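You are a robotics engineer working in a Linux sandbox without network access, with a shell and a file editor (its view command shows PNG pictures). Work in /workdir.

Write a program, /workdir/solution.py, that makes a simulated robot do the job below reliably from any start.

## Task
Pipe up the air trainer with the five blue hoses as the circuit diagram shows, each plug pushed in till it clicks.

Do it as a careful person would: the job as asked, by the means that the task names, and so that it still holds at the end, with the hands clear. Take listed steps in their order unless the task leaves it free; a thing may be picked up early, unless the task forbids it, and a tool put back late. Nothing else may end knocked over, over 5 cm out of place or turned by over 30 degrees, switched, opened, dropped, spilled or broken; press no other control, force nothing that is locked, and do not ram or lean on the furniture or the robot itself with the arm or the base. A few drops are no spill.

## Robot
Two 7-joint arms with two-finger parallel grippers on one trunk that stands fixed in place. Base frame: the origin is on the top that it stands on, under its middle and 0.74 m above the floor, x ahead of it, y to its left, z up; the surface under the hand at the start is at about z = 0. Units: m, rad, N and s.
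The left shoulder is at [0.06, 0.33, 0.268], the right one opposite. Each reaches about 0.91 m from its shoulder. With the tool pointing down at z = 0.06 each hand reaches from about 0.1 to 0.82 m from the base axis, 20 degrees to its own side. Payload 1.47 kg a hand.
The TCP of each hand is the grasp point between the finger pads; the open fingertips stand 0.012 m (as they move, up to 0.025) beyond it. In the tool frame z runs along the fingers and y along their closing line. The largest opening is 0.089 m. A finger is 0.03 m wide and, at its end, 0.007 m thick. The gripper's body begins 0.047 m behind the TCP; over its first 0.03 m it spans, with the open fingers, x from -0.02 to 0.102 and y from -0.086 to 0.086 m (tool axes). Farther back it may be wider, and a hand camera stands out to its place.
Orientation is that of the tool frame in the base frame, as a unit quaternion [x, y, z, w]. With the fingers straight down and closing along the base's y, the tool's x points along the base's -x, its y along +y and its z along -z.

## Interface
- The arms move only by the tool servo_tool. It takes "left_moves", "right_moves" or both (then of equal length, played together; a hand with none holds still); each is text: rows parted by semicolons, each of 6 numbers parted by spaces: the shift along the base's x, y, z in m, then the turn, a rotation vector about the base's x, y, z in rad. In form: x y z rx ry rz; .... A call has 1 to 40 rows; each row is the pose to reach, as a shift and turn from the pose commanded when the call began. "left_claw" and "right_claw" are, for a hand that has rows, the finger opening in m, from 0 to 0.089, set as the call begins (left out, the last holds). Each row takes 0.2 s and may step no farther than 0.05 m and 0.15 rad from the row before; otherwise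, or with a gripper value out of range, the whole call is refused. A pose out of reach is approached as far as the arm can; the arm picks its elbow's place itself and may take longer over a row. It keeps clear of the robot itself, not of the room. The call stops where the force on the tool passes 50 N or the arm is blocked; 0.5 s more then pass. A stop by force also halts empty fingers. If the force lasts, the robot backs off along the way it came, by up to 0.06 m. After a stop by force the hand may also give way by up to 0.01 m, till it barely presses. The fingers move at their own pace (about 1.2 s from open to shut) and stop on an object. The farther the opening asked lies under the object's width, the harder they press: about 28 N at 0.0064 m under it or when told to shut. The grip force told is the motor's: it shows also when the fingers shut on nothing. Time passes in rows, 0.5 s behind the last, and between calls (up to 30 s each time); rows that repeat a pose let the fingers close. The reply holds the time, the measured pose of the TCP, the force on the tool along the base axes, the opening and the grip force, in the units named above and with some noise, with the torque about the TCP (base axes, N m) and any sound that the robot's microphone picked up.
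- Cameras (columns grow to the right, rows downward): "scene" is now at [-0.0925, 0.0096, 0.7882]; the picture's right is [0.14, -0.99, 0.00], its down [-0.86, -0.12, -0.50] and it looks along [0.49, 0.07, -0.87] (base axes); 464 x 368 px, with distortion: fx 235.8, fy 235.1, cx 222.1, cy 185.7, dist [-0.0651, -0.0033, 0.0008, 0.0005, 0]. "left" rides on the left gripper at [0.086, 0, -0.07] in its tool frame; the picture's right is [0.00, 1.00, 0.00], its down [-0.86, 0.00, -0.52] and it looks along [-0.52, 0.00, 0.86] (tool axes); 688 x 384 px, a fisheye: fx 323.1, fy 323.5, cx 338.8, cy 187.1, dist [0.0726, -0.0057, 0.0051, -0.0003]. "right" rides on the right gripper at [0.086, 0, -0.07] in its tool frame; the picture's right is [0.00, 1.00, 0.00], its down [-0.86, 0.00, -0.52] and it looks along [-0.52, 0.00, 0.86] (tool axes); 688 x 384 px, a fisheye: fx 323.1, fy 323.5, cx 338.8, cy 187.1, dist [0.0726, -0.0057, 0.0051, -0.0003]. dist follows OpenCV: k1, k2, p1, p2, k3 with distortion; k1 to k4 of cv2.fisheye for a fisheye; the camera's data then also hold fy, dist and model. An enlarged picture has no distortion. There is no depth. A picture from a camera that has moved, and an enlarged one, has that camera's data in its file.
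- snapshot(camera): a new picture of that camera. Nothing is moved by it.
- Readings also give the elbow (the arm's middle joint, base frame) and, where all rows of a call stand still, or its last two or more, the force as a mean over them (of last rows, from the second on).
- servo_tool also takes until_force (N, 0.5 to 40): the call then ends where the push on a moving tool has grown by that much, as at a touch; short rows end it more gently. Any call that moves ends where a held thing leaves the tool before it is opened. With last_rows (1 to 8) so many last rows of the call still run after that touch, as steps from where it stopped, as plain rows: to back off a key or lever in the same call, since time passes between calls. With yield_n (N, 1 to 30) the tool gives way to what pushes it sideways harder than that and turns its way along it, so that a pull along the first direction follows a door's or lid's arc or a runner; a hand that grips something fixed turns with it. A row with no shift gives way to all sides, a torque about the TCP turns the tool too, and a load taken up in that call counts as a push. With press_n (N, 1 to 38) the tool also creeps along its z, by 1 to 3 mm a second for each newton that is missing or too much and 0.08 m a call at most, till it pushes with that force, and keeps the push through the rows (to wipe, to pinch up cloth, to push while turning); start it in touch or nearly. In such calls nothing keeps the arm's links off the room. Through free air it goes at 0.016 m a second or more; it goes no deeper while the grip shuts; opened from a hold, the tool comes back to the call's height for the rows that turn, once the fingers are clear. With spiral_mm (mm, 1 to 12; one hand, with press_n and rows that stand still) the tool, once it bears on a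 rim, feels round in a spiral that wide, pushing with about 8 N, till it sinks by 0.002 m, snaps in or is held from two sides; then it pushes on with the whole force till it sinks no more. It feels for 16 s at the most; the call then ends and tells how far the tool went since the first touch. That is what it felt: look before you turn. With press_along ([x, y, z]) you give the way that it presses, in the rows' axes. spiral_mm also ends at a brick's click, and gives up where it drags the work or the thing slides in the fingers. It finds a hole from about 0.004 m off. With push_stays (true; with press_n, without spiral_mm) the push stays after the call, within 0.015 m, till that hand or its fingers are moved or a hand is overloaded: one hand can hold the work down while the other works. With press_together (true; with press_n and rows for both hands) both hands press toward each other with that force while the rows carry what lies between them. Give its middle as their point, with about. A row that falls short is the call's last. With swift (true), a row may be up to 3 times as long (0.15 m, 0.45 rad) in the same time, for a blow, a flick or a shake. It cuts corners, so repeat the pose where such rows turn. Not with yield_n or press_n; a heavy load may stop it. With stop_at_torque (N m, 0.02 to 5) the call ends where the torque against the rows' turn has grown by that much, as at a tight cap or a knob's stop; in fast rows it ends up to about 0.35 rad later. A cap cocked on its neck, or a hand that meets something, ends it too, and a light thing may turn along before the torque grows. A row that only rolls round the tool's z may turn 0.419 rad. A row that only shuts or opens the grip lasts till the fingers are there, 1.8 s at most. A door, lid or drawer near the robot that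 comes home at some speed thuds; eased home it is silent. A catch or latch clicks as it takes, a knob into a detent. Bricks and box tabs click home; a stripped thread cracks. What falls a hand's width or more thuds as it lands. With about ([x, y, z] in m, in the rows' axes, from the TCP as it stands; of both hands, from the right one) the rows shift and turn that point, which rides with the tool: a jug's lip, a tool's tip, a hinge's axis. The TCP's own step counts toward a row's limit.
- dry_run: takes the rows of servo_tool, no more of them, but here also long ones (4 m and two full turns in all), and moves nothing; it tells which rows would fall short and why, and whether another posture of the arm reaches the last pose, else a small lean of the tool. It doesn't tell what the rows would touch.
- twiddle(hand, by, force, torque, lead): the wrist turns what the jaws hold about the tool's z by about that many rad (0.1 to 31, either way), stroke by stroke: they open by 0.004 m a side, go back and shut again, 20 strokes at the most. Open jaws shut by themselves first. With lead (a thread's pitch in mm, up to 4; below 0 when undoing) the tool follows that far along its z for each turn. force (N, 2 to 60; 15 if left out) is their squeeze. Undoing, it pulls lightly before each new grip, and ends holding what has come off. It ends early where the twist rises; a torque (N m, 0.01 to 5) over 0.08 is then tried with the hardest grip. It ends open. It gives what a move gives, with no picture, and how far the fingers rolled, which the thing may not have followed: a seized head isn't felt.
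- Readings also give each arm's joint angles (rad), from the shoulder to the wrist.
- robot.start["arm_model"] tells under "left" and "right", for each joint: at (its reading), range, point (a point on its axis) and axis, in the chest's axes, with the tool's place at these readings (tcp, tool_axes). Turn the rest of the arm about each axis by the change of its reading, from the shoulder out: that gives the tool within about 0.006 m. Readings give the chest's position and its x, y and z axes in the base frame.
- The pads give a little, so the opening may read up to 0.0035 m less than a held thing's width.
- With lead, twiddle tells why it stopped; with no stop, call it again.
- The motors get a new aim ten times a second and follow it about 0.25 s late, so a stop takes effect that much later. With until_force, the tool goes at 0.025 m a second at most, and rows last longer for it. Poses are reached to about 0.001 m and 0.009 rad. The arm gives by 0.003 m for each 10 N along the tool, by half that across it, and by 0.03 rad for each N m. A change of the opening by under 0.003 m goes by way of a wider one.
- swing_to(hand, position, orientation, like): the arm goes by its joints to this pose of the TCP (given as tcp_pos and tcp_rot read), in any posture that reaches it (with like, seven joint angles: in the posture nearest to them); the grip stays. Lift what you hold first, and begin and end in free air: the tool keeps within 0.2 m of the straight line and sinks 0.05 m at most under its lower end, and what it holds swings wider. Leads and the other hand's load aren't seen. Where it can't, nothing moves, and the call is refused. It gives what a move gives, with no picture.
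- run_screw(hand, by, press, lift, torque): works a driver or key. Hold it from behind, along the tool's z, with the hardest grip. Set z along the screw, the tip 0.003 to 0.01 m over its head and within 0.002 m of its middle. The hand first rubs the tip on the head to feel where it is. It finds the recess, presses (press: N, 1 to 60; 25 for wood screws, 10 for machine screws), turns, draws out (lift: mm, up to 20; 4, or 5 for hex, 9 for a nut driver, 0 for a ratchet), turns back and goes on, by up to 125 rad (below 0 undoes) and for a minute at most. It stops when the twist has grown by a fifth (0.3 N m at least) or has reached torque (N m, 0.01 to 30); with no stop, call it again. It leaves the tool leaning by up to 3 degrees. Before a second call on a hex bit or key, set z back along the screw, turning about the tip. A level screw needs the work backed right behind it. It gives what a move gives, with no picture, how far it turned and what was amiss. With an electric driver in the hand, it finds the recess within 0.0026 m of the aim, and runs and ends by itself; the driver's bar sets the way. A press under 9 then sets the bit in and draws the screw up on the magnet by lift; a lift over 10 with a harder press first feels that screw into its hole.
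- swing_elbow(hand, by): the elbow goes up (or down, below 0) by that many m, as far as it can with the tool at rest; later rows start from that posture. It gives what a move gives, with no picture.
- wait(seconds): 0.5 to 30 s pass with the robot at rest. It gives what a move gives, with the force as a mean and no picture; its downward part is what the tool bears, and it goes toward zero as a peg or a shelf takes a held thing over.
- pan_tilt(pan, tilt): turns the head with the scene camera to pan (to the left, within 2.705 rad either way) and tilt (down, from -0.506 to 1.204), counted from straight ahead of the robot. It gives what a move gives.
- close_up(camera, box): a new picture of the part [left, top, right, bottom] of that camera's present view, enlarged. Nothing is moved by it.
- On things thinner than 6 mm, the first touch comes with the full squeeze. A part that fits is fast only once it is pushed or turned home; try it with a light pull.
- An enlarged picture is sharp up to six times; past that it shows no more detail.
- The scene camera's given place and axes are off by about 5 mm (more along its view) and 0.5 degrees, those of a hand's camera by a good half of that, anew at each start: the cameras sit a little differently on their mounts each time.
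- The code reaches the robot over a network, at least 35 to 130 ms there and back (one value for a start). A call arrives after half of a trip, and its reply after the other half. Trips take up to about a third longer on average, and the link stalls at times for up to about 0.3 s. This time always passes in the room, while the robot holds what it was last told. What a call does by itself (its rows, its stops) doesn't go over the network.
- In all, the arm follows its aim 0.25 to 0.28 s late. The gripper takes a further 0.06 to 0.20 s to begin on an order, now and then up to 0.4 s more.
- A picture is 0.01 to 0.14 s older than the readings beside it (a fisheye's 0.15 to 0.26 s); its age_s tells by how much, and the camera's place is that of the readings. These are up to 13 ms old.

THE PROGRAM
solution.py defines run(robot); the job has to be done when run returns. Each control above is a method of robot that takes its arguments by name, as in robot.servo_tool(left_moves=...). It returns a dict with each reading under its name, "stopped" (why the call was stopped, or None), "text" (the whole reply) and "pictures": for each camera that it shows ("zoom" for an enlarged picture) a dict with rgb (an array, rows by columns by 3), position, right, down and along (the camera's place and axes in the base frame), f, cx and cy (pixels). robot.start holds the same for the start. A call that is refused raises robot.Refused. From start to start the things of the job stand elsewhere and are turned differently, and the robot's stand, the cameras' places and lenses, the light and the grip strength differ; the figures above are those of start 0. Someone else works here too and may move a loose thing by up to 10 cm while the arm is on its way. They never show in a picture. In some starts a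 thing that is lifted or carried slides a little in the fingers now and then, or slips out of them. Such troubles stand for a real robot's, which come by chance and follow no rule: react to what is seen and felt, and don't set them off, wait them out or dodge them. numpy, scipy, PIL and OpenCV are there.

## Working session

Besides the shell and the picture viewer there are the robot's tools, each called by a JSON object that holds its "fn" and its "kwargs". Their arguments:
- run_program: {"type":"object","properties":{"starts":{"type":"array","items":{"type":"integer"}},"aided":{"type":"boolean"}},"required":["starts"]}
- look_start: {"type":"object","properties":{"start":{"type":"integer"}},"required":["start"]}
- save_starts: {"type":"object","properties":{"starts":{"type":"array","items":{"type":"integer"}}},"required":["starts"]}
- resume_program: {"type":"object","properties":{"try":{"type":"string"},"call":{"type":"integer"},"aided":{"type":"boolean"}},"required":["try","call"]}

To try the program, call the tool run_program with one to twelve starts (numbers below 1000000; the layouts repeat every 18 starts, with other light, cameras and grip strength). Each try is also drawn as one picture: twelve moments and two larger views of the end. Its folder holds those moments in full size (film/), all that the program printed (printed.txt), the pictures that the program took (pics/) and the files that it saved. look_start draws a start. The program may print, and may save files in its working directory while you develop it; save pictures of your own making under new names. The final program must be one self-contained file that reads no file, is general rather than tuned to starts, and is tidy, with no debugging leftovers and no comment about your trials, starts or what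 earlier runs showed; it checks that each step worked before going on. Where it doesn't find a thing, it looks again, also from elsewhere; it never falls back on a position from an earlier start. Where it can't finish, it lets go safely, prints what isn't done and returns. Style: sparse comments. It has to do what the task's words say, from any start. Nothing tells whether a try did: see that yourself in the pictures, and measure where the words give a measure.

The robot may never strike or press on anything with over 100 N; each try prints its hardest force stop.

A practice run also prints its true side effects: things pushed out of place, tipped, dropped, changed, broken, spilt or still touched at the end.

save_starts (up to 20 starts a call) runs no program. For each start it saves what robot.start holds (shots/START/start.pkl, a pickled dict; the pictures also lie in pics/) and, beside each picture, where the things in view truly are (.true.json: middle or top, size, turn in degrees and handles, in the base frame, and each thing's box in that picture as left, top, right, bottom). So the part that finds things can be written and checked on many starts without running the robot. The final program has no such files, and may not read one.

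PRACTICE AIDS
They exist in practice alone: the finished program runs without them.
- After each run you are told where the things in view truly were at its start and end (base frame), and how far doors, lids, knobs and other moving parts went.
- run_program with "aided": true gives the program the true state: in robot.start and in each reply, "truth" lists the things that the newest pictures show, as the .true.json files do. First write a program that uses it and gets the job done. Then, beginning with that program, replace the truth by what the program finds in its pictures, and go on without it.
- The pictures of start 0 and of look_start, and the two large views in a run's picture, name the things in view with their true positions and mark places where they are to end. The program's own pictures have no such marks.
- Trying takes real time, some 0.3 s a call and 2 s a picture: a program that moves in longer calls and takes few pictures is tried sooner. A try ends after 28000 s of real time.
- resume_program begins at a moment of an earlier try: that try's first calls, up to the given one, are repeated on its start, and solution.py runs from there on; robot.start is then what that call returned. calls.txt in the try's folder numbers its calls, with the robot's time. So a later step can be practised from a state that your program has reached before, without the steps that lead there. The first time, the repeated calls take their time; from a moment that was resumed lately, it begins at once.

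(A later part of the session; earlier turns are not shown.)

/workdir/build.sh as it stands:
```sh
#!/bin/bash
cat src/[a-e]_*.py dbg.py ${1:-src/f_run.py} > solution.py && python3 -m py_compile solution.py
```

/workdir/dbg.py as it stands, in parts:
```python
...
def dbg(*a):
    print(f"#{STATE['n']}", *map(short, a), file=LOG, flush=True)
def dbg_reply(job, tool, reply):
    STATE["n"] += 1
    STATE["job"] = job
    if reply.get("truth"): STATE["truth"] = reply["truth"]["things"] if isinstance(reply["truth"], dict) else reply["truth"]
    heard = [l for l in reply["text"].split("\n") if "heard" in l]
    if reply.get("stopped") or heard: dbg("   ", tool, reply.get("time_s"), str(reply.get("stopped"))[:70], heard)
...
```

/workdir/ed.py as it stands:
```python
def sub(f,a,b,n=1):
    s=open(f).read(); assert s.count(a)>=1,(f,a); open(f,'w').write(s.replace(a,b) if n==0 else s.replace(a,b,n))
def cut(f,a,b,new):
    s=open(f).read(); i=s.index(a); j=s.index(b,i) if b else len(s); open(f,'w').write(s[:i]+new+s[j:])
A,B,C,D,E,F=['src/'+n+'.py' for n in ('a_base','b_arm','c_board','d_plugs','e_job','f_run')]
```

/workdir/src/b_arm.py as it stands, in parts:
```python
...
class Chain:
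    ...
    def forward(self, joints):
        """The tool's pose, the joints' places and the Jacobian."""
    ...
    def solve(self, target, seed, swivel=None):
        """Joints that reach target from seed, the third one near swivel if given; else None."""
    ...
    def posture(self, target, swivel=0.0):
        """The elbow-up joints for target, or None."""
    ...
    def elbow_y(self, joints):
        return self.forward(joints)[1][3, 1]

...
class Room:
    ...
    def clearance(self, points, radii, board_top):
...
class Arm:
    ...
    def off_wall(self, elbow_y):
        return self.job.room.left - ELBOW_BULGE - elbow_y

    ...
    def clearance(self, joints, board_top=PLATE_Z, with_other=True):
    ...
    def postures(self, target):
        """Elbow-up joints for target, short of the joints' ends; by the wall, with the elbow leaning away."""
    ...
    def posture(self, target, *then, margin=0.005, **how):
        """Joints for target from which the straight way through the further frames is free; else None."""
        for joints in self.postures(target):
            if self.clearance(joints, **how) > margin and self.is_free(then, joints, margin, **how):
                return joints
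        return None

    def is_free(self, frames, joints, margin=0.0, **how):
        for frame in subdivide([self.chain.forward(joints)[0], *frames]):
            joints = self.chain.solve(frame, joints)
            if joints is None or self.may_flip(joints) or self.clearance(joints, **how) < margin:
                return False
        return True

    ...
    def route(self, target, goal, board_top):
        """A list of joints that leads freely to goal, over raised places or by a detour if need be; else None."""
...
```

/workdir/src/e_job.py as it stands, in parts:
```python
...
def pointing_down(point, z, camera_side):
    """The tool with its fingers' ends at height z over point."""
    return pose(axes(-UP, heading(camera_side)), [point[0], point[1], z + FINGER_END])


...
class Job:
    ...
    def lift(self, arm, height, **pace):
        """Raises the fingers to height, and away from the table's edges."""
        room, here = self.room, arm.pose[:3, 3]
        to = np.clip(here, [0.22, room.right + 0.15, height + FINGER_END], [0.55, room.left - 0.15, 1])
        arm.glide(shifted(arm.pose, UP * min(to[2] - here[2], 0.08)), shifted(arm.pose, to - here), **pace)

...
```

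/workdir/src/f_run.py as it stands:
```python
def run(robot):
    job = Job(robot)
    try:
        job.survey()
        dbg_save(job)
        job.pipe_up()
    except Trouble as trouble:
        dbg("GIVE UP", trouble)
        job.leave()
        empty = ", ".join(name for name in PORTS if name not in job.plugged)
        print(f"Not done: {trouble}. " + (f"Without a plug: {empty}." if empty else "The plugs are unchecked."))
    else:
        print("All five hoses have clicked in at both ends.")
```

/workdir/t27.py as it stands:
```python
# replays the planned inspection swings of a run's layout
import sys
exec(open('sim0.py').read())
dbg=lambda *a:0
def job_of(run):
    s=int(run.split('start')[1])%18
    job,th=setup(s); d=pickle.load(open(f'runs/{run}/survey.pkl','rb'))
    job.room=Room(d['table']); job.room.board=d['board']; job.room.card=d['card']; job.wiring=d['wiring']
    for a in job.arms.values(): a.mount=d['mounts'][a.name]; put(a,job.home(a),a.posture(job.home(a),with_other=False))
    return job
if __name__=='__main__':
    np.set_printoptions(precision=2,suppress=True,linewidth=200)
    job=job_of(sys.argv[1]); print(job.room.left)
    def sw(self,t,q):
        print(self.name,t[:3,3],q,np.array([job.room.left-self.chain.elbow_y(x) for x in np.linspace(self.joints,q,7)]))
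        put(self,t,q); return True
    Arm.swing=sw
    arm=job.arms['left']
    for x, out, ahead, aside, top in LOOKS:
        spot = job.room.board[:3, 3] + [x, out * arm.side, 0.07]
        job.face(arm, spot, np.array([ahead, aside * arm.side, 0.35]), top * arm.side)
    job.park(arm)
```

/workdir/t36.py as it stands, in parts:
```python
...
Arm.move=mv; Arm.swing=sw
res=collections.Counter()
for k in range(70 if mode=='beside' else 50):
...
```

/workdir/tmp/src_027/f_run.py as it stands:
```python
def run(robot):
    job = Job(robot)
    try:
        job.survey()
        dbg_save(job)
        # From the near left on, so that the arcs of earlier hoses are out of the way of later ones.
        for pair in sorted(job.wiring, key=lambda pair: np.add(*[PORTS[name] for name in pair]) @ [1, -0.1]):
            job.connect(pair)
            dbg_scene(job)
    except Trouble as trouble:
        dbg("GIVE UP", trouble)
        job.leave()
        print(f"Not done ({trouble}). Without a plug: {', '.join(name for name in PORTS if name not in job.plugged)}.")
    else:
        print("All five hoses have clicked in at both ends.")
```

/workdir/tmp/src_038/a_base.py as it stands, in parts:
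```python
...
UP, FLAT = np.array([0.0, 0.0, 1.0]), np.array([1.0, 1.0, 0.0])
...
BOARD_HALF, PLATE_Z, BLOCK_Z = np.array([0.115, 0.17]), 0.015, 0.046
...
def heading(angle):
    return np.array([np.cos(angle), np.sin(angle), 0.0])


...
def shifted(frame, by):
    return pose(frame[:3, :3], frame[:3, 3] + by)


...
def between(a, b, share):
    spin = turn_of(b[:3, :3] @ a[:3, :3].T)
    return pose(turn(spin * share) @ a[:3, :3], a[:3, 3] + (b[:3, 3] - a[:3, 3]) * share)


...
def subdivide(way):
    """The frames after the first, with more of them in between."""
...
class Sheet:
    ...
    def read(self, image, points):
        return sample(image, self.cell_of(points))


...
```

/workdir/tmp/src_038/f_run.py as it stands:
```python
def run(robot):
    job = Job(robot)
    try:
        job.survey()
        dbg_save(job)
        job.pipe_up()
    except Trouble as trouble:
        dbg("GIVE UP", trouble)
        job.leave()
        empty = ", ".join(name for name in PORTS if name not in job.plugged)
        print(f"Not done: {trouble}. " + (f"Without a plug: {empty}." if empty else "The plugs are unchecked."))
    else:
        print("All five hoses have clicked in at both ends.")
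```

```bash
cd /workdir; python3 - <<'E'
from ed import *
sub('dbg.py','''    heard = [l for''','''    if job.room is not None and "left_elbow" in reply and job.arms["left"].off_wall(reply["left_elbow"][1]) < -0.006: dbg("NEARWALL", tool, job.arms["left"].off_wall(reply["left_elbow"][1]), np.round(reply["left_joint angles"], 2), np.round(reply["left_tcp_pos"], 2))
    heard = [l for''')
E
./build.sh
```

```text
(no output)
```

{"fn": "run_program", "kwargs": {"starts": [184,202,220,238,256,274,194,212,186,192]}}

```text
start 184: the program ran to its end; ended at 1226 s after 628 calls; force stops 0; side effects: none; picture: runs/039_start184/film.png
truly, at the start (base frame, m): air hose middle [0.408, 0.445, 0.003]; hose plug middle [0.308, 0.419, 0.006], turned -83.0 degrees; hose plug middle [0.304, 0.456, 0.006], turned -86.0 degrees; air hose middle [0.366, 0.394, 0.004]; hose plug middle [0.274, 0.344, 0.006], turned 109.0 degrees; hose plug middle [0.263, 0.378, 0.006], turned -69.0 degrees; air hose middle [0.234, -0.582, 0.004]; hose plug middle [0.14, -0.611, 0.006], turned 112.0 degrees; hose plug middle [0.127, -0.578, 0.006], turned -68.0 degrees; air hose middle [0.314, -0.533, 0.003]; hose plug middle [0.226, -0.59, 0.006], turned 114.0 degrees; hose plug middle [0.212, -0.557, 0.006], turned -67.0 degrees; air hose middle [0.491, -0.488, 0.003]; circuit diagram middle [0.551, -0.126, 0.133], turned -95.0 degrees; air trainer middle [0.284, -0.088, 0.029], turned -84.0 degrees; red air button middle [0.211, -0.155, 0.052], slid to -0.0 (shut 0.0, open 0.003)
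truly, at the end (base frame, m): air hose middle [0.347, -0.106, 0.086]; hose plug middle [0.351, -0.001, 0.066], turned -25.0 degrees; hose plug middle [0.291, -0.152, 0.066], turned 111.0 degrees; air hose middle [0.291, -0.186, 0.077]; hose plug middle [0.296, -0.202, 0.066], turned -40.0 degrees; hose plug middle [0.366, -0.15, 0.066], turned 40.0 degrees; air hose middle [0.217, -0.032, 0.073]; hose plug middle [0.221, 0.042, 0.066], turned 45.0 degrees; hose plug middle [0.205, -0.045, 0.066], turned 157.0 degrees; air hose middle [0.224, -0.04, 0.101]; hose plug middle [0.281, -0.053, 0.066], turned 86.0 degrees; hose plug middle [0.209, -0.09, 0.066], turned 156.0 degrees; air hose middle [0.271, -0.053, 0.097]; hose plug middle [0.271, 0.047, 0.066], turned 34.0 degrees; hose plug middle [0.286, -0.103, 0.066], turned 154.0 degrees; red air button middle [0.211, -0.155, 0.052], slid to -0.0 (shut 0.0, open 0.003)
truly, parts that move: red air button slides from 0 (shut) to 3 (open) mm: -0 at the start, -0 to -0 on the way, -0 at the end
Trying again: the left elbow is by the wall.
All five hoses have clicked in at both ends.

start 202: the program ran to its end; ended at 1335 s after 671 calls; force stops 0; side effects: none; picture: runs/039_start202/film.png
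truly, at the start (base frame, m): air hose middle [0.409, 0.445, 0.003]; hose plug middle [0.308, 0.419, 0.006], turned -83.0 degrees; hose plug middle [0.304, 0.456, 0.006], turned -86.0 degrees; air hose middle [0.366, 0.394, 0.004]; hose plug middle [0.274, 0.344, 0.006], turned 109.0 degrees; hose plug middle [0.263, 0.378, 0.006], turned -69.0 degrees; air hose middle [0.233, -0.582, 0.004]; hose plug middle [0.14, -0.611, 0.006], turned 112.0 degrees; hose plug middle [0.126, -0.578, 0.006], turned -68.0 degrees; air hose middle [0.313, -0.533, 0.003]; hose plug middle [0.226, -0.59, 0.006], turned 114.0 degrees; hose plug middle [0.212, -0.557, 0.006], turned -67.0 degrees; air hose middle [0.491, -0.488, 0.003]; circuit diagram middle [0.551, -0.127, 0.133], turned -95.0 degrees; air trainer middle [0.284, -0.088, 0.029], turned -84.0 degrees; red air button middle [0.21, -0.155, 0.052], slid to -0.0 (shut 0.0, open 0.003)
truly, at the end (base frame, m): air hose middle [0.308, -0.055, 0.094]; hose plug middle [0.291, -0.153, 0.066], turned 112.0 degrees; hose plug middle [0.351, -0.001, 0.066], turned 6.0 degrees; air hose middle [0.351, -0.175, 0.142]; hose plug middle [0.295, -0.202, 0.066], turned -24.0 degrees; hose plug middle [0.366, -0.15, 0.066], turned -49.0 degrees; air hose middle [0.232, 0.002, 0.074]; hose plug middle [0.205, -0.045, 0.066], turned -143.0 degrees; hose plug middle [0.221, 0.042, 0.066], turned 46.0 degrees; air hose middle [0.229, -0.045, 0.068]; hose plug middle [0.281, -0.053, 0.066], turned 87.0 degrees; hose plug middle [0.209, -0.09, 0.066], turned 156.0 degrees; air hose middle [0.301, -0.023, 0.084]; hose plug middle [0.286, -0.103, 0.066], turned -115.0 degrees; hose plug middle [0.271, 0.047, 0.066], turned 33.0 degrees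; red air button middle [0.211, -0.155, 0.052], slid to -0.0 (shut 0.0, open 0.003)
truly, parts that move: red air button slides from 0 (shut) to 3 (open) mm: -0 at the start, -0 to -0 on the way, -0 at the end
Trying again: the right hand ended 0.161 m and 0.01 rad short (stopped in row 10 (right hand): the held thing left the tool; the commanded pose is now the measured one).
Trying again: the left hand ended 0.103 m and 0.01 rad short (stopped in row 8 (left hand): the arm was blocked (forearm on something outside); the commanded pose is now the measured one).
All five hoses have clicked in at both ends.

start 220: the program ran to its end; ended at 1170 s after 610 calls; force stops 0; side effects: none; picture: runs/039_start220/film.png
truly, at the start (base frame, m): air hose middle [0.409, 0.445, 0.003]; hose plug middle [0.308, 0.419, 0.006], turned -83.0 degrees; hose plug middle [0.304, 0.456, 0.006], turned -86.0 degrees; air hose middle [0.366, 0.394, 0.004]; hose plug middle [0.274, 0.344, 0.006], turned 109.0 degrees; hose plug middle [0.263, 0.378, 0.006], turned -69.0 degrees; air hose middle [0.233, -0.582, 0.004]; hose plug middle [0.14, -0.611, 0.006], turned 112.0 degrees; hose plug middle [0.126, -0.578, 0.006], turned -68.0 degrees; air hose middle [0.313, -0.533, 0.003]; hose plug middle [0.226, -0.59, 0.006], turned 114.0 degrees; hose plug middle [0.212, -0.557, 0.006], turned -67.0 degrees; air hose middle [0.491, -0.488, 0.003]; circuit diagram middle [0.551, -0.127, 0.133], turned -95.0 degrees; air trainer middle [0.284, -0.088, 0.029], turned -84.0 degrees; red air button middle [0.21, -0.155, 0.052], slid to -0.0 (shut 0.0, open 0.003)
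truly, at the end (base frame, m): air hose middle [0.308, -0.057, 0.089]; hose plug middle [0.291, -0.152, 0.066], turned 112.0 degrees; hose plug middle [0.351, -0.001, 0.066], turned 6.0 degrees; air hose middle [0.286, -0.185, 0.074]; hose plug middle [0.366, -0.15, 0.066], turned -81.0 degrees; hose plug middle [0.295, -0.203, 0.066], turned 155.0 degrees; air hose middle [0.218, -0.03, 0.071]; hose plug middle [0.221, 0.042, 0.066], turned 50.0 degrees; hose plug middle [0.205, -0.045, 0.066], turned 156.0 degrees; air hose middle [0.223, -0.04, 0.1]; hose plug middle [0.281, -0.053, 0.066], turned 87.0 degrees; hose plug middle [0.209, -0.09, 0.066], turned 157.0 degrees; air hose middle [0.295, -0.021, 0.071]; hose plug middle [0.286, -0.103, 0.066], turned -83.0 degrees; hose plug middle [0.271, 0.047, 0.066], turned 34.0 degrees; red air button middle [0.211, -0.155, 0.052], slid to -0.0 (shut 0.0, open 0.003)
truly, parts that move: red air button slides from 0 (shut) to 3 (open) mm: -0 at the start, -0 to -0 on the way, -0 at the end
All five hoses have clicked in at both ends.

start 238: the program ran to its end; ended at 1193 s after 613 calls; force stops 0; side effects: none; picture: runs/039_start238/film.png
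truly, at the start (base frame, m): air hose middle [0.408, 0.445, 0.003]; hose plug middle [0.308, 0.419, 0.006], turned -83.0 degrees; hose plug middle [0.304, 0.456, 0.006], turned -86.0 degrees; air hose middle [0.366, 0.394, 0.004]; hose plug middle [0.274, 0.344, 0.006], turned 109.0 degrees; hose plug middle [0.263, 0.378, 0.006], turned -69.0 degrees; air hose middle [0.234, -0.582, 0.004]; hose plug middle [0.14, -0.611, 0.006], turned 112.0 degrees; hose plug middle [0.127, -0.578, 0.006], turned -68.0 degrees; air hose middle [0.314, -0.533, 0.003]; hose plug middle [0.226, -0.59, 0.006], turned 114.0 degrees; hose plug middle [0.212, -0.557, 0.006], turned -67.0 degrees; air hose middle [0.491, -0.488, 0.003]; hose plug middle [0.5, -0.384, 0.006], turned -15.0 degrees; circuit diagram middle [0.551, -0.126, 0.133], turned -95.0 degrees; air trainer middle [0.284, -0.088, 0.029], turned -84.0 degrees
truly, at the end (base frame, m): air hose middle [0.308, -0.06, 0.087]; hose plug middle [0.291, -0.152, 0.066], turned 118.0 degrees; hose plug middle [0.351, -0.001, 0.066], turned 36.0 degrees; air hose middle [0.326, -0.202, 0.069]; hose plug middle [0.366, -0.15, 0.066], turned 104.0 degrees; hose plug middle [0.295, -0.202, 0.066], turned 65.0 degrees; air hose middle [0.234, 0.001, 0.074]; hose plug middle [0.205, -0.045, 0.066], turned -145.0 degrees; hose plug middle [0.221, 0.042, 0.066], turned 46.0 degrees; air hose middle [0.22, -0.023, 0.105]; hose plug middle [0.209, -0.09, 0.066], turned 155.0 degrees; hose plug middle [0.281, -0.053, 0.066], turned 87.0 degrees; air hose middle [0.269, -0.05, 0.097]; hose plug middle [0.271, 0.046, 0.066], turned 34.0 degrees; hose plug middle [0.286, -0.103, 0.066], turned 125.0 degrees; red air button middle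 [0.211, -0.155, 0.052], slid to -0.0 (shut 0.0, open 0.003)
truly, parts that move: red air button slides from 0 (shut) to 3 (open) mm: -0 at the start, -0 to -0 on the way, -0 at the end
All five hoses have clicked in at both ends.

start 256: the program ran to its end; ended at 1182 s after 594 calls; force stops 0; side effects: none; picture: runs/039_start256/film.png
truly, at the start (base frame, m): air hose middle [0.408, 0.445, 0.003]; hose plug middle [0.308, 0.419, 0.006], turned -83.0 degrees; hose plug middle [0.304, 0.456, 0.006], turned -86.0 degrees; air hose middle [0.366, 0.394, 0.004]; hose plug middle [0.274, 0.344, 0.006], turned 109.0 degrees; hose plug middle [0.263, 0.378, 0.006], turned -69.0 degrees; air hose middle [0.234, -0.582, 0.004]; hose plug middle [0.14, -0.611, 0.006], turned 112.0 degrees; hose plug middle [0.127, -0.578, 0.006], turned -68.0 degrees; air hose middle [0.314, -0.533, 0.003]; hose plug middle [0.226, -0.59, 0.006], turned 114.0 degrees; hose plug middle [0.212, -0.557, 0.006], turned -67.0 degrees; air hose middle [0.491, -0.488, 0.003]; hose plug middle [0.5, -0.384, 0.006], turned -15.0 degrees; circuit diagram middle [0.551, -0.126, 0.133], turned -95.0 degrees; air trainer middle [0.284, -0.088, 0.029], turned -84.0 degrees
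truly, at the end (base frame, m): air hose middle [0.311, -0.059, 0.086]; hose plug middle [0.291, -0.152, 0.066], turned 112.0 degrees; hose plug middle [0.351, -0.001, 0.066], turned 34.0 degrees; air hose middle [0.326, -0.205, 0.069]; hose plug middle [0.366, -0.15, 0.066], turned 100.0 degrees; hose plug middle [0.296, -0.202, 0.066], turned 66.0 degrees; air hose middle [0.217, -0.031, 0.072]; hose plug middle [0.221, 0.042, 0.066], turned 45.0 degrees; hose plug middle [0.205, -0.045, 0.066], turned 155.0 degrees; air hose middle [0.221, -0.041, 0.101]; hose plug middle [0.281, -0.053, 0.066], turned 86.0 degrees; hose plug middle [0.209, -0.09, 0.066], turned 157.0 degrees; air hose middle [0.294, -0.021, 0.073]; hose plug middle [0.286, -0.103, 0.066], turned -84.0 degrees; hose plug middle [0.271, 0.047, 0.066], turned 34.0 degrees; red air button middle [0.211, -0.155, 0.052], slid to -0.0 (shut 0.0, open 0.003)
truly, parts that move: red air button slides from 0 (shut) to 3 (open) mm: -0 at the start, -0 to -0 on the way, -0 at the end
All five hoses have clicked in at both ends.

start 274: the program ran to its end; ended at 1171 s after 607 calls; force stops 0; side effects: none; picture: runs/039_start274/film.png
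truly, at the start (base frame, m): air hose middle [0.408, 0.445, 0.003]; hose plug middle [0.308, 0.419, 0.006], turned -83.0 degrees; hose plug middle [0.304, 0.456, 0.006], turned -86.0 degrees; air hose middle [0.366, 0.394, 0.004]; hose plug middle [0.274, 0.344, 0.006], turned 109.0 degrees; hose plug middle [0.263, 0.378, 0.006], turned -69.0 degrees; air hose middle [0.234, -0.582, 0.004]; hose plug middle [0.14, -0.611, 0.006], turned 112.0 degrees; hose plug middle [0.127, -0.578, 0.006], turned -68.0 degrees; air hose middle [0.314, -0.533, 0.003]; hose plug middle [0.226, -0.59, 0.006], turned 114.0 degrees; hose plug middle [0.212, -0.557, 0.006], turned -67.0 degrees; air hose middle [0.491, -0.488, 0.003]; circuit diagram middle [0.551, -0.126, 0.133], turned -95.0 degrees; air trainer middle [0.284, -0.088, 0.029], turned -84.0 degrees; red air button middle [0.211, -0.155, 0.052], slid to -0.0 (shut 0.0, open 0.003)
truly, at the end (base frame, m): air hose middle [0.312, -0.058, 0.084]; hose plug middle [0.291, -0.152, 0.066], turned 113.0 degrees; hose plug middle [0.351, -0.001, 0.066], turned 34.0 degrees; air hose middle [0.287, -0.186, 0.075]; hose plug middle [0.366, -0.15, 0.066], turned -81.0 degrees; hose plug middle [0.296, -0.202, 0.066], turned 154.0 degrees; air hose middle [0.234, 0.002, 0.074]; hose plug middle [0.205, -0.045, 0.066], turned -145.0 degrees; hose plug middle [0.221, 0.042, 0.066], turned 45.0 degrees; air hose middle [0.221, -0.023, 0.112]; hose plug middle [0.209, -0.09, 0.066], turned 156.0 degrees; hose plug middle [0.281, -0.053, 0.066], turned 87.0 degrees; air hose middle [0.298, -0.025, 0.08]; hose plug middle [0.271, 0.047, 0.066], turned -145.0 degrees; hose plug middle [0.286, -0.103, 0.066], turned 64.0 degrees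; red air button middle [0.211, -0.155, 0.052], slid to -0.0 (shut 0.0, open 0.003)
truly, parts that move: red air button slides from 0 (shut) to 3 (open) mm: -0 at the start, -0 to -0 on the way, -0 at the end
Trying again: the left fingers missed the hose at [0.37 0.36].
All five hoses have clicked in at both ends.

start 194: the program ran to its end; ended at 1123 s after 577 calls; force stops 0; side effects: none; picture: runs/039_start194/film.png
truly, at the start (base frame, m): air hose middle [0.337, 0.362, 0.003]; hose plug middle [0.239, 0.397, 0.006], turned 61.0 degrees; hose plug middle [0.257, 0.428, 0.006], turned -119.0 degrees; air hose middle [0.517, 0.363, 0.003]; hose plug middle [0.414, 0.344, 0.007], turned -140.0 degrees; hose plug middle [0.414, 0.38, 0.006], turned -90.0 degrees; air hose middle [0.334, -0.597, 0.004]; hose plug middle [0.23, -0.619, 0.006], turned 86.0 degrees; hose plug middle [0.233, -0.583, 0.006], turned -94.0 degrees; air hose middle [0.416, -0.616, 0.003]; hose plug middle [0.331, -0.676, 0.006], turned 116.0 degrees; hose plug middle [0.315, -0.643, 0.006], turned -63.0 degrees; air hose middle [0.546, -0.438, 0.003]; hose plug middle [0.513, -0.339, 0.006], turned 9.0 degrees; hose plug middle [0.548, -0.333, 0.006], turned -172.0 degrees; circuit diagram middle [0.616, -0.058, 0.133], turned -89.0 degrees
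truly, at the end (base frame, m): air hose middle [0.351, -0.279, 0.095]; hose plug middle [0.386, -0.204, 0.066], turned -41.0 degrees; hose plug middle [0.314, -0.255, 0.066], turned 125.0 degrees; air hose middle [0.338, -0.11, 0.09]; hose plug middle [0.375, -0.055, 0.066], turned -145.0 degrees; hose plug middle [0.311, -0.205, 0.066], turned -63.0 degrees; air hose middle [0.323, -0.066, 0.087]; hose plug middle [0.307, -0.155, 0.066], turned -115.0 degrees; hose plug middle [0.296, -0.005, 0.066], turned 149.0 degrees; air hose middle [0.244, -0.092, 0.081]; hose plug middle [0.246, -0.009, 0.066], turned 39.0 degrees; hose plug middle [0.227, -0.096, 0.066], turned 157.0 degrees; air hose middle [0.235, -0.079, 0.105]; hose plug middle [0.231, -0.141, 0.066], turned -147.0 degrees; hose plug middle [0.303, -0.105, 0.066], turned 92.0 degrees; red air button middle [0.231, -0.206, 0.052], slid to -0.0 (shut 0.0, open 0.003)
truly, parts that move: red air button slides from 0 (shut) to 3 (open) mm: -0 at the start, -0 to -0 on the way, -0 at the end
All five hoses have clicked in at both ends.

start 212: the program ran to its end; ended at 1210 s after 612 calls; force stops 0; side effects: none; picture: runs/039_start212/film.png
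truly, at the start (base frame, m): air hose middle [0.337, 0.362, 0.003]; hose plug middle [0.239, 0.397, 0.006], turned 61.0 degrees; hose plug middle [0.257, 0.428, 0.006], turned -119.0 degrees; air hose middle [0.517, 0.363, 0.003]; hose plug middle [0.414, 0.344, 0.007], turned -140.0 degrees; hose plug middle [0.414, 0.38, 0.006], turned -90.0 degrees; air hose middle [0.334, -0.597, 0.004]; hose plug middle [0.23, -0.619, 0.006], turned 86.0 degrees; hose plug middle [0.233, -0.583, 0.006], turned -94.0 degrees; air hose middle [0.416, -0.616, 0.003]; hose plug middle [0.331, -0.676, 0.006], turned 116.0 degrees; hose plug middle [0.315, -0.643, 0.006], turned -63.0 degrees; air hose middle [0.546, -0.438, 0.003]; hose plug middle [0.513, -0.339, 0.006], turned 9.0 degrees; hose plug middle [0.548, -0.333, 0.006], turned -172.0 degrees; circuit diagram middle [0.616, -0.058, 0.133], turned -89.0 degrees
truly, at the end (base frame, m): air hose middle [0.346, -0.259, 0.069]; hose plug middle [0.314, -0.255, 0.066], turned -115.0 degrees; hose plug middle [0.386, -0.204, 0.066], turned -40.0 degrees; air hose middle [0.369, -0.158, 0.085]; hose plug middle [0.311, -0.205, 0.066], turned -63.0 degrees; hose plug middle [0.374, -0.055, 0.066], turned 154.0 degrees; air hose middle [0.269, -0.087, 0.138]; hose plug middle [0.307, -0.155, 0.066], turned -26.0 degrees; hose plug middle [0.296, -0.005, 0.066], turned 115.0 degrees; air hose middle [0.245, -0.086, 0.075]; hose plug middle [0.246, -0.009, 0.066], turned 39.0 degrees; hose plug middle [0.227, -0.096, 0.066], turned 152.0 degrees; air hose middle [0.242, -0.093, 0.103]; hose plug middle [0.303, -0.105, 0.066], turned 92.0 degrees; hose plug middle [0.231, -0.141, 0.066], turned 156.0 degrees; red air button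 middle [0.231, -0.206, 0.052], slid to -0.0 (shut 0.0, open 0.003)
truly, parts that move: red air button slides from 0 (shut) to 3 (open) mm: -0 at the start, -0 to -0 on the way, -0 at the end
All five hoses have clicked in at both ends.

start 186: the program ran to its end; ended at 1137 s after 558 calls; force stops 0; side effects: none; picture: runs/039_start186/film.png
truly, at the start (base frame, m): air hose middle [0.319, 0.478, 0.003]; hose plug middle [0.222, 0.439, 0.006], turned 102.0 degrees; hose plug middle [0.214, 0.474, 0.006], turned -78.0 degrees; air hose middle [0.442, 0.411, 0.003]; hose plug middle [0.345, 0.374, 0.006], turned 100.0 degrees; hose plug middle [0.338, 0.41, 0.006], turned -80.0 degrees; air hose middle [0.312, -0.506, 0.005]; hose plug middle [0.194, -0.5, 0.006], turned 81.0 degrees; hose plug middle [0.235, -0.456, 0.006], turned 78.0 degrees; air hose middle [0.347, -0.524, 0.003]; hose plug middle [0.263, -0.584, 0.006], turned 115.0 degrees; hose plug middle [0.247, -0.552, 0.006], turned 106.0 degrees; air hose middle [0.534, -0.491, 0.003]; hose plug middle [0.525, -0.387, 0.006], turned -5.0 degrees; hose plug middle [0.561, -0.39, 0.006], turned 175.0 degrees; air trainer middle [0.285, -0.052, 0.029], turned -87.0 degrees
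truly, at the end (base frame, m): air hose middle [0.321, -0.163, 0.068]; hose plug middle [0.364, -0.119, 0.066], turned 117.0 degrees; hose plug middle [0.291, -0.167, 0.066], turned 62.0 degrees; air hose middle [0.315, -0.03, 0.071]; hose plug middle [0.289, -0.117, 0.066], turned 117.0 degrees; hose plug middle [0.356, 0.031, 0.066], turned 32.0 degrees; air hose middle [0.262, 0.011, 0.128]; hose plug middle [0.279, 0.082, 0.066], turned -176.0 degrees; hose plug middle [0.286, -0.067, 0.066], turned -27.0 degrees; air hose middle [0.218, -0.005, 0.082]; hose plug middle [0.229, 0.08, 0.066], turned 39.0 degrees; hose plug middle [0.208, -0.006, 0.066], turned 154.0 degrees; air hose middle [0.224, -0.005, 0.102]; hose plug middle [0.284, -0.018, 0.066], turned 81.0 degrees; hose plug middle [0.21, -0.051, 0.067], turned 178.0 degrees
truly, parts that move: red air button slides from 0 (shut) to 3 (open) mm: -0 at the start, -0 to -0 on the way, -0 at the end
Trying again: the right fingers missed the hose at [ 0.36 -0.56].
All five hoses have clicked in at both ends.

start 192: the program ran to its end; ended at 1143 s after 560 calls; force stops 0; side effects: none; picture: runs/039_start192/film.png
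truly, at the start (base frame, m): air hose middle [0.463, 0.453, 0.003]; hose plug middle [0.359, 0.461, 0.006], turned 76.0 degrees; hose plug middle [0.368, 0.496, 0.006], turned -105.0 degrees; air hose middle [0.37, 0.394, 0.003]; hose plug middle [0.269, 0.419, 0.006], turned 67.0 degrees; hose plug middle [0.283, 0.452, 0.006], turned -114.0 degrees; air hose middle [0.291, -0.494, 0.005]; hose plug middle [0.186, -0.515, 0.006], turned -88.0 degrees; hose plug middle [0.194, -0.436, 0.006], turned -111.0 degrees; air hose middle [0.281, -0.531, 0.003]; hose plug middle [0.211, -0.605, 0.006], turned 121.0 degrees; hose plug middle [0.178, -0.568, 0.006], turned -61.0 degrees; air hose middle [0.569, -0.502, 0.003]; hose plug middle [0.504, -0.421, 0.006], turned 29.0 degrees; hose plug middle [0.535, -0.404, 0.006], turned -151.0 degrees; circuit diagram middle [0.607, 0.006, 0.133], turned -88.0 degrees
truly, at the end (base frame, m): air hose middle [0.369, -0.025, 0.072]; hose plug middle [0.31, -0.092, 0.066], turned 101.0 degrees; hose plug middle [0.421, 0.028, 0.066], turned 15.0 degrees; air hose middle [0.323, -0.172, 0.09]; hose plug middle [0.296, -0.141, 0.066], turned -75.0 degrees; hose plug middle [0.381, -0.117, 0.066], turned 133.0 degrees; air hose middle [0.37, 0.04, 0.087]; hose plug middle [0.323, -0.044, 0.066], turned -164.0 degrees; hose plug middle [0.363, 0.101, 0.066], turned 51.0 degrees; air hose middle [0.271, 0.048, 0.108]; hose plug middle [0.256, -0.005, 0.066], turned -136.0 degrees; hose plug middle [0.336, 0.004, 0.066], turned 70.0 degrees; air hose middle [0.272, 0.118, 0.081]; hose plug middle [0.314, 0.114, 0.066], turned 47.0 degrees; hose plug middle [0.268, 0.038, 0.066], turned 74.0 degrees
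truly, parts that move: red air button slides from 0 (shut) to 3 (open) mm: -0 at the start, -0 to -0 on the way, -0 at the end
All five hoses have clicked in at both ends.
```

```bash
cd /workdir; grep -E "NEARWALL|ELBOW|DETOUR|CAUGHT|SNAG|TROUBLE|blocked" runs/039_*/log.txt | cut -c10-230; echo; grep -B14 -A8 "forearm" runs/039_start202/log.txt | cut -c1-200 | head -60; echo; grep -B4 -A3 "by the wall" runs/039_start184/log.txt | cut -c1-200
```

```text
start184/log.txt:#369 TROUBLE the left elbow is by the wall
start184/log.txt:#495 CAUGHT 0.0028
start184/log.txt:#496 SNAG 0 [0.5752 0.3251 0.2144] [-0.1 -0.1 0.7] [-0.03 0.01 -0.03]
start186/log.txt:#209 TROUBLE the right fingers missed the hose at [ 0.36 -0.56]
start192/log.txt:#198 SNAG 0 [0.2488 -0.0025 0.1848] [0.2 -0.6 -0.5] [-0.01 0.01 0.01]
start192/log.txt:#222 ELBOW right 0.026 [1.2433 -0.827 -1.0398 2.185 -0.6905 1.4851 2.0282] [1.169 -0.749 -1.018 2.196 -0.627 1.431 1.965] 1.0407
start192/log.txt:#307 SNAG 0 [0.3259 -0.0438 0.1691] [0. -0.2 -0.3] [-0.01 0.01 -0.01]
start192/log.txt:#515 SNAG 0 [0.2991 -0.1425 0.1382] [1.3 0.3 -1.7] [0. -0.03 0.]
start194/log.txt:#214 SNAG 0 [0.2331 -0.1402 0.1731] [0. 1.2 -0.3] [0.02 -0.03 0.01]
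start194/log.txt:#531 SNAG 0 [0.3168 -0.2559 0.1413] [0.3 0.4 -1.] [0.03 -0.03 -0.02]
start194/log.txt:#551 DETOUR left [0.066 -0.869 0.534 2.569 1.084 1.21 -1.415] [-0.0001 0.5335 0.3214 1.2711 0.8536 2.2389 2.5158] [1.1859 0.7784 -0.0006 0.6164 -0.1715 2.114 2.6947]
start202/log.txt:#124 SNAG 0 [0.2049 -0.045 0.1576] [0.2 0.2 -1.7] [0.03 0. 0.01]
start202/log.txt:#151 TROUBLE the right hand ended 0.161 m and 0.01 rad short (stopped in row 10 (right hand): the held thing left the tool; the commanded pose is now the measured 
start202/log.txt:#497 NEARWALL servo_tool -0.0302 [0.33 -0.84 0.33 2.98 0.28 0.99 -0.65] [0.25 0.2 0.13]
start202/log.txt:#497     servo_tool 989.5 stopped in row 8 (left hand): the arm was blocked (forearm on somethin ()
start202/log.txt:#497 TROUBLE the left hand ended 0.103 m and 0.01 rad short (stopped in row 8 (left hand): the arm was blocked (forearm on something outside); the commanded pose i
start202/log.txt:#503 NEARWALL servo_tool -0.0286 [0.34 -0.84 0.35 2.99 0.3 0.98 -0.64] [0.24 0.2 0.12]
start202/log.txt:#503     servo_tool 1009.7 stopped in row 9 (left hand): the arm was blocked (forearm on somethin ()
start202/log.txt:#507 CAUGHT 0.0025
start202/log.txt:#508 SNAG 0 [0.2412 0.197 0.0479] [0.5 -0.3 -0.1] [0.01 -0.03 0.01]
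start202/log.txt:#622 SNAG 0 [0.2959 -0.2035 0.1842] [0.3 -0.1 0.4] [0. -0.01 -0.01]
start202/log.txt:#644 DETOUR left [-0.003 -1.077 0.428 2.672 1.042 1.41 -1.459] [-0.0612 0.2159 0.285 1.6788 0.8333 2.0156 2.5503] [1.1801 0.407 0.0011 1.2144 -0.1569 1.8895 2.7307]
start220/log.txt:#54 DETOUR left [-0.244 -0.775 0.169 2.169 0.117 1.733 -1.672] [0.1717 -0.0858 0.2145 1.0355 0.1121 1.7262 -0.9486] [0.9195 0.0868 -0.001 1.2291 0.3259 1.2021 -0.5008]
start220/log.txt:#150 DETOUR left [-0.258 -0.771 0.176 2.166 0.122 1.737 -1.681] [0.1224 0.1069 0.1093 1.0517 0.1763 1.4181 -0.3997] [0.9195 0.0868 -0.001 1.2291 0.3259 1.2021 -0.5008]
start220/log.txt:#263 DETOUR left [-0.262 -0.77 0.178 2.166 0.122 1.74 -1.682] [0.1201 0.1071 0.1099 1.0517 0.1763 1.419 -0.3998] [0.9195 0.0868 -0.001 1.2291 0.3259 1.2021 -0.5008]
start220/log.txt:#298 DETOUR left [-0.084 -0.571 0.33 2.679 0.576 0.829 -1.114] [0.2871 -0.058 0.2179 2.1094 0.0294 1.0318 0.1885] [0.9883 0.1125 -0.7015 2.3247 0.1085 0.7337 0.769]
start220/log.txt:#537 DETOUR left [-0.26 -0.77 0.175 2.164 0.124 1.74 -1.684] [-0.3831 -0.3626 0.2831 1.8562 0.7689 0.9906 -1.2261] [0.9797 0.0281 -0.0014 2.0789 0.6551 0.4703 -0.9476]
start220/log.txt:#571 DETOUR left [-0.258 -0.771 0.173 2.168 0.124 1.737 -1.686] [-0.1193 -0.2486 0.3157 1.7979 0.5251 1.6787 -1.7275] [0.3691 0.3148 -0.0009 1.4911 0.6113 1.8947 -2.9146]
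start220/log.txt:#585 DETOUR left [-0.003 -1.082 0.429 2.676 1.044 1.408 -1.463] [0.0654 0.1142 0.3013 1.4072 0.3428 1.7016 -0.4143] [1.1799 0.4056 0.0011 1.216 -0.1569 1.8893 2.7307]
start238/log.txt:#123 SNAG 0 [0.209 -0.045 0.1527] [-0.2 -0.2 -0.9] [-0.01 -0.03 0.02]
start238/log.txt:#347 DETOUR left [-2.201 -0.058 1.963 2.368 0.079 0.759 -2.623] [0.4252 0.1259 -0.5425 2.0777 0.2599 0.591 -2.9843] [1.2541 0.3868 -1.5195 2.3471 0.5254 0.8522 -2.9579]
start238/log.txt:#352 DETOUR left [1.679 0.391 -1.937 2.272 0.422 1.061 -2.833] [0.6701 -0.0521 -0.7116 1.9955 0.4858 0.7739 -2.9284] [-0.1685 -0.1281 -0.0001 2.2865 0.0017 0.989 -2.4992]
start256/log.txt:#141 DETOUR left [-0.12 -0.757 0.073 2.169 0.052 1.728 -1.63] [0.2422 0.0294 0.0793 1.18 0.108 1.3772 -0.3168] [1.0136 -0.0237 -0.0013 1.3666 0.2704 1.1494 -0.4154]
start256/log.txt:#409 DETOUR left [-0.126 -0.754 0.075 2.166 0.056 1.73 -1.634] [-0.2471 -0.3927 0.2754 1.9467 0.4861 0.9041 -0.8391] [1.137 -0.0987 -0.0019 2.2681 0.3472 0.2937 -0.4514]
start256/log.txt:#567 DETOUR left [-0.003 -1.079 0.426 2.674 1.044 1.412 -1.464] [-0.0612 0.2147 0.2843 1.6798 0.8346 2.0157 2.5503] [1.1804 0.4062 0.0011 1.2149 -0.1568 1.8896 2.7308]
start274/log.txt:#119 SNAG 0 [0.2088 -0.0456 0.159] [0.6 0.4 -0.5] [0.05 0.03 0.]
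start274/log.txt:#343 NEARWALL servo_tool -0.0325 [0.39 -0.65 0.09 3.16 0.09 0.63 -1.18] [0.24 0.24 0.05]
start274/log.txt:#343     servo_tool 676.2 stopped in row 1 (left hand): the arm was blocked (forearm on somethin ()
start274/log.txt:#344 NEARWALL servo_tool -0.0325 [0.39 -0.65 0.09 3.16 0.09 0.63 -1.18] [0.24 0.24 0.05]
start274/log.txt:#345 NEARWALL servo_tool -0.0224 [0.33 -0.67 0.19 3.15 0.18 0.67 -1.24] [0.24 0.24 0.06]
start274/log.txt:#345     servo_tool 679.5 stopped in row 1 (left hand): the arm was blocked (forearm on somethin ()
start274/log.txt:#345 SNAG 0 [0.2432 0.2435 0.0578] [0.2 -0.1 0.5] [0.03 0.01 -0.03]
start274/log.txt:#346 NEARWALL servo_tool -0.0218 [0.33 -0.64 0.19 3.16 0.18 0.64 -1.24] [0.24 0.24 0.05]
start274/log.txt:#347 NEARWALL servo_tool -0.0099 [0.46 -0.44 0.33 3.03 0.26 0.56 -1.04] [0.24 0.18 0.05]
start274/log.txt:#348 NEARWALL servo_tool -0.0099 [0.46 -0.44 0.32 3.03 0.26 0.56 -1.04] [0.24 0.18 0.05]
start274/log.txt:#349 NEARWALL servo_tool -0.0197 [0.47 -0.54 0.31 3.02 0.25 0.67 -1.04] [0.24 0.17 0.07]
start274/log.txt:#350 NEARWALL servo_tool -0.0197 [0.47 -0.54 0.31 3.02 0.25 0.67 -1.04] [0.24 0.17 0.07]
start274/log.txt:#407 DETOUR left [-0.12 -0.757 0.073 2.169 0.054 1.728 -1.628] [-0.2429 -0.3956 0.2786 1.9568 0.1562 0.8857 -0.4766] [1.1219 -0.1012 0.0017 2.2862 -0.021 0.256 0.0268]
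start274/log.txt:#452 TROUBLE the left fingers missed the hose at [0.37 0.36]
start274/log.txt:#580 DETOUR left [0. -1.075 0.428 2.67 1.04 1.41 -1.461] [-0.0586 0.2159 0.2851 1.6787 0.832 2.0156 2.5499] [1.1799 0.406 0.0011 1.2156 -0.1571 1.8895 2.7304]

#440 picked 0.0116 0.0028 [-1.4383 1.8277 2.2] F [-0.9 -0.6 -0.6] [-0.01 0.02 -0.01] wall 0.6891 clear 0.0282 Q [-0.22 0.05 0.02 2.69 0. 0.4 1.03]
#451 held before [3.1853 0. -2.492] 5.5092 1.5621 true rel. fit: None
#457 taken 0.0109 [-0.3473 -0.4705 0.0334]
#465     servo_tool 907.4 stopped in row 8 (left hand): the force on the tool changed by as much (heard: snap)
#465 pushed left [0.3754 0.4582 8.3372] [1.7 -1.5 -2.] Q [0.72 0.26 0.01 2.09 0.29 1.06 0.65] [-0.07 -0.11 0.01]
#466 insert cylinder A left [1.1305 -0.2361 7.849] [-6.8 5.2 15.5] Q [0.72 0.27 0.01 2.08 0.29 1.06 0.65] [0.22 0.28 0.]
#475 track 0.8916 [0. 0.] 0.
#478 scan right 0 ()
#484 scan left 139 (([0.274 0.3479], -167, 69, 0), ([0.2672 0.379], -166, 69, 0))
#484 pinch Loose left [0.4423 0.3952 0.0248] [0. 0. -1.] 0.1916
#488     servo_tool 958.5 stopped in row 6 (left hand): the force on the tool changed by as much ()
#489 picked 0.0036 0.0018 [1.4608 -0.6295 0.5] F [-0.3 -0.3 0.6] [0. 0. 0.] wall 0.1078 clear 0.0202 Q [-2.13 -0.4 2.03 2.5 0.71 0.57 -2.06]
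#493 lane [0.32 0.2421 0.] 210. 0.09
#497 NEARWALL servo_tool -0.0302 [0.33 -0.84 0.33 2.98 0.28 0.99 -0.65] [0.25 0.2 0.13]
#497     servo_tool 989.5 stopped in row 8 (left hand): the arm was blocked (forearm on somethin ()
#497 TROUBLE the left hand ended 0.103 m and 0.01 rad short (stopped in row 8 (left hand): the arm was blocked (forearm on something outside); the commanded pose i
#499 lane [0.32 0.2421 0.] 210. 0.09
#503 NEARWALL servo_tool -0.0286 [0.34 -0.84 0.35 2.99 0.3 0.98 -0.64] [0.24 0.2 0.12]
#503     servo_tool 1009.7 stopped in row 9 (left hand): the arm was blocked (forearm on somethin ()
#507 CAUGHT 0.0025
#508 SNAG 0 [0.2412 0.197 0.0479] [0.5 -0.3 -0.1] [0.01 -0.03 0.01]
#516 track 0.8912 [0. 0.] 0.
#519 scan right 0 ()
#525 scan left 40 (([0.2758 0.2727], 56, 21, 0))
#525 pinch Loose left [0.2067 0.2028 0.0282] [-0.2438 -0.1671 -0.9553] 0.1031
#529     servo_tool 1063.4 stopped in row 7 (left hand): the force on the tool changed by as much ()
#530 picked 0.0029 0.0016 [1.2012 -0.6922 0.148] F [-0.1 0.4 0.1] [0.03 0. 0.] wall 0.0298 clear 0.0294 Q [0.14 -0.4 0.46 3.06 0.72 0.71 0.54]

#347 lane [0.38 0.2123 0.] 0. 0.09
#358 scan left 266 (([0.355 0.2333], 167, 69, 0), ([0.3663 0.2722], 177, 69, 0), ([0.2871 0.3828], 168, 35, 0), ([0.2758 0.3511], -177, 36, 0))
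#364 pick left [0.3663 0.2722] (([0.3686 0.272], 175.5575, False))
#367 picked 0.0107 0.0009 [-0.0189 0.821 0.] F [0.5 0. -0.7] [-0.02 0.02 0.] wall 0.0288 clear 0.0258 Q [0.25 -0.08 -0.07 2.86 -0. 0.37 -3.03]
#369 TROUBLE the left elbow is by the wall
#376 track 0.9266 [0. 0.] 0.
#379 scan right 0 ()
#385 scan left 279 (([0.3674 0.2747], 175, 69, 0), ([0.2877 0.3833], 168, 35, 0), ([0.355 0.2325], 176, 69, 0), ([0.2763 0.3514], -177, 36, 0))
```

```bash
cd /workdir; grep -B8 "#343 NEARWALL" runs/039_start274/log.txt | cut -c1-200; sed -n '368,371p;492,498p' runs/039_start184/calls.txt | cut -c1-200 | head -4;  sed -n '492,498p' runs/039_start202/calls.txt | cut -c1-330; cat > t38.py <<'E'
import sys
sys.argv=['x','out']
exec(open('t36.py').read().split('res=collections')[0])
job=job_of('039_start202'); arm=job.arms['left']; print(job.room.left, arm.chain.limits.T)
way=np.radians(210); start=np.array([0.32,0.2421,0]); hang=0.185
for side in (way+np.pi/2,way-np.pi/2):
    top, low_, touch = (pointing_down(start, hang + more, side) for more in (0.04, 0.02, -0.03))
    end = pointing_down(start + heading(way) * hang * 0.85, 0.03, side)
    path = [touch, shifted(between(touch, end, 0.6), UP * 0.02), end]
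    after = [*path, shifted(end, -UP * 0.03), shifted(end, UP * 0.12)]
    q=arm.posture(top,*after,margin=0.008)
    if q is None: print('none'); continue
    for f in subdivide([top,*after]):
        q=arm.chain.solve(f,q); print(f[:3,3],q,round(arm.off_wall(arm.chain.elbow_y(q)),3),round(arm.clearance(q),3))
print('184')
job=job_of('039_start184'); arm=job.arms['left']; print(job.room.left)
q=np.array([0.25,-0.08,-0.07,2.86,0,0.37,-3.03]); put(arm,arm.chain.forward(q)[0],q)
go=Arm.go
def g(self,*f,**o): go(self,*f,**o); print('go',f[-1][:3,3],self.joints,self.off_wall(self.chain.elbow_y(self.joints)))
Arm.go=g
try: job.lift(arm,0.38)
except Trouble as e:
    print(e)
    for o in arm.postures(arm.pose): print(o,arm.clearance(o),arm.is_free([shifted(arm.pose,UP*0.09)],o),arm.route(arm.pose,o,PLATE_Z) is not None)
E
python3 t38.py
```

```text
#314 pushed right [-0.4722 -0.1043 9.2589] [0.1 2.3 -3.2] Q [0.67 -0.04 -0.01 2.47 0.22 1.03 0.42] [0.12 -0.05 -0.02]
#315 insert main valve P right [0.0144 -0.0279 7.972] [-7.8 -4.1 16.] Q [0.67 -0.03 -0. 2.47 0.22 1.03 0.42] [-0.2 0.36 0.01]
#321 track 0.9317 [0. 0.] 0.
#324 scan right 0 ()
#328 scan left 281 (([0.3046 0.457], -176, 69, 0), ([0.2631 0.3782], -160, 70, 0), ([0.2748 0.345], -162, 70, 0), ([0.308 0.4199], -178, 69, 0))
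#328 pinch Loose left [0.4803 0.4491 0.0291] [-0.0503 0.5203 -0.8525] 0.1947
#335 picked 0.0027 0.0013 [-0.8794 -0.9036 0.2909] F [-0.3 0. 0.1] [0.03 -0.01 -0.03] wall 0.0374 clear 0.0069 Q [0.33 0.34 -0.42 2.34 -0.74 0.64 -0.9]
#338 lane [0.41 0.2422 0.] 180. 0.09
#343 NEARWALL servo_tool -0.0325 [0.39 -0.65 0.09 3.16 0.09 0.63 -1.18] [0.24 0.24 0.05]
368 721.1 s servo_tool
369 722.2 s servo_tool
370 727.3 s servo_tool
371 728.7 s servo_tool
492 970.5 s swing_to
493 977.3 s servo_tool
494 979.1 s swing_to
495 980.6 s servo_tool
496 985.8 s servo_tool
497 989.5 s servo_tool
498 990.6 s swing_to
0.48 [[-2.98 -1.95 -2.98  0.02 -2.98 -1.59 -2.98]
 [ 2.98  1.99  2.98  3.09  2.98  3.04  2.98]]
[0.32 0.24 0.21] [-0.44 -0.87  0.63  2.65  0.49  1.3  -1.19] 0.13 0.074
[0.32 0.24 0.18] [-0.43 -0.84  0.69  2.72  0.54  1.19 -1.2 ] 0.128 0.075
[0.29 0.23 0.16] [-0.34 -0.93  0.72  2.81  0.61  1.19 -1.15] 0.12 0.089
[0.27 0.21 0.14] [-0.24 -1.01  0.77  2.88  0.68  1.21 -1.09] 0.106 0.104
[0.24 0.19 0.12] [-0.12 -1.09  0.83  2.95  0.77  1.22 -1.01] 0.084 0.084
[0.21 0.18 0.09] [ 0.02 -1.09  0.97  3.02  0.92  1.16 -0.92] 0.056 0.056
[0.18 0.16 0.05] [ 0.13 -1.04  1.15  3.06  1.11  1.07 -0.83] 0.032 0.032
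[0.18 0.16 0.02] [ 0.06 -0.89  1.32  3.06  1.26  0.91 -0.89] 0.056 0.025
[0.18 0.16 0.07] [ 0.18 -1.07  1.02  3.06  0.98  1.12 -0.78] 0.016 0.016
[0.18 0.16 0.12] [ 0.18 -1.2   0.82  2.99  0.79  1.31 -0.75] 0.009 0.009
[0.18 0.16 0.17] [ 0.13 -1.25  0.68  2.88  0.65  1.46 -0.75] 0.015 0.015
[0.32 0.24 0.21] [-0.44 -0.87  0.64  2.65  0.49  1.3   1.95] 0.13 0.074
[0.32 0.24 0.18] [-0.43 -0.84  0.69  2.72  0.54  1.19  1.94] 0.128 0.075
[0.29 0.23 0.16] [-0.34 -0.93  0.72  2.81  0.61  1.19  1.99] 0.12 0.089
[0.27 0.21 0.14] [-0.23 -1.01  0.77  2.88  0.68  1.21  2.05] 0.106 0.07
[0.24 0.19 0.12] [-0.12 -1.09  0.83  2.95  0.77  1.22  2.13] 0.084 0.049
[0.21 0.18 0.09] [ 0.02 -1.09  0.97  3.02  0.92  1.16  2.22] 0.056 0.033
[0.18 0.16 0.05] [ 0.13 -1.04  1.15  3.06  1.11  1.07  2.31] 0.032 0.023
[0.18 0.16 0.02] [ 0.06 -0.89  1.32  3.06  1.26  0.91  2.25] 0.056 0.023
[0.18 0.16 0.07] [ 0.18 -1.07  1.02  3.06  0.98  1.12  2.36] 0.016 0.016
[0.18 0.16 0.12] [ 0.18 -1.2   0.82  2.99  0.79  1.31  2.39] 0.009 0.009
[0.18 0.16 0.17] [ 0.13 -1.25  0.68  2.88  0.65  1.46  2.39] 0.015 0.015
184
0.488
go [0.35 0.28 0.1 ] [ 0.29 -0.38 -0.12  2.81 -0.06  0.72 -2.98] 0.0017258188477354275
the left elbow is by the wall
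```

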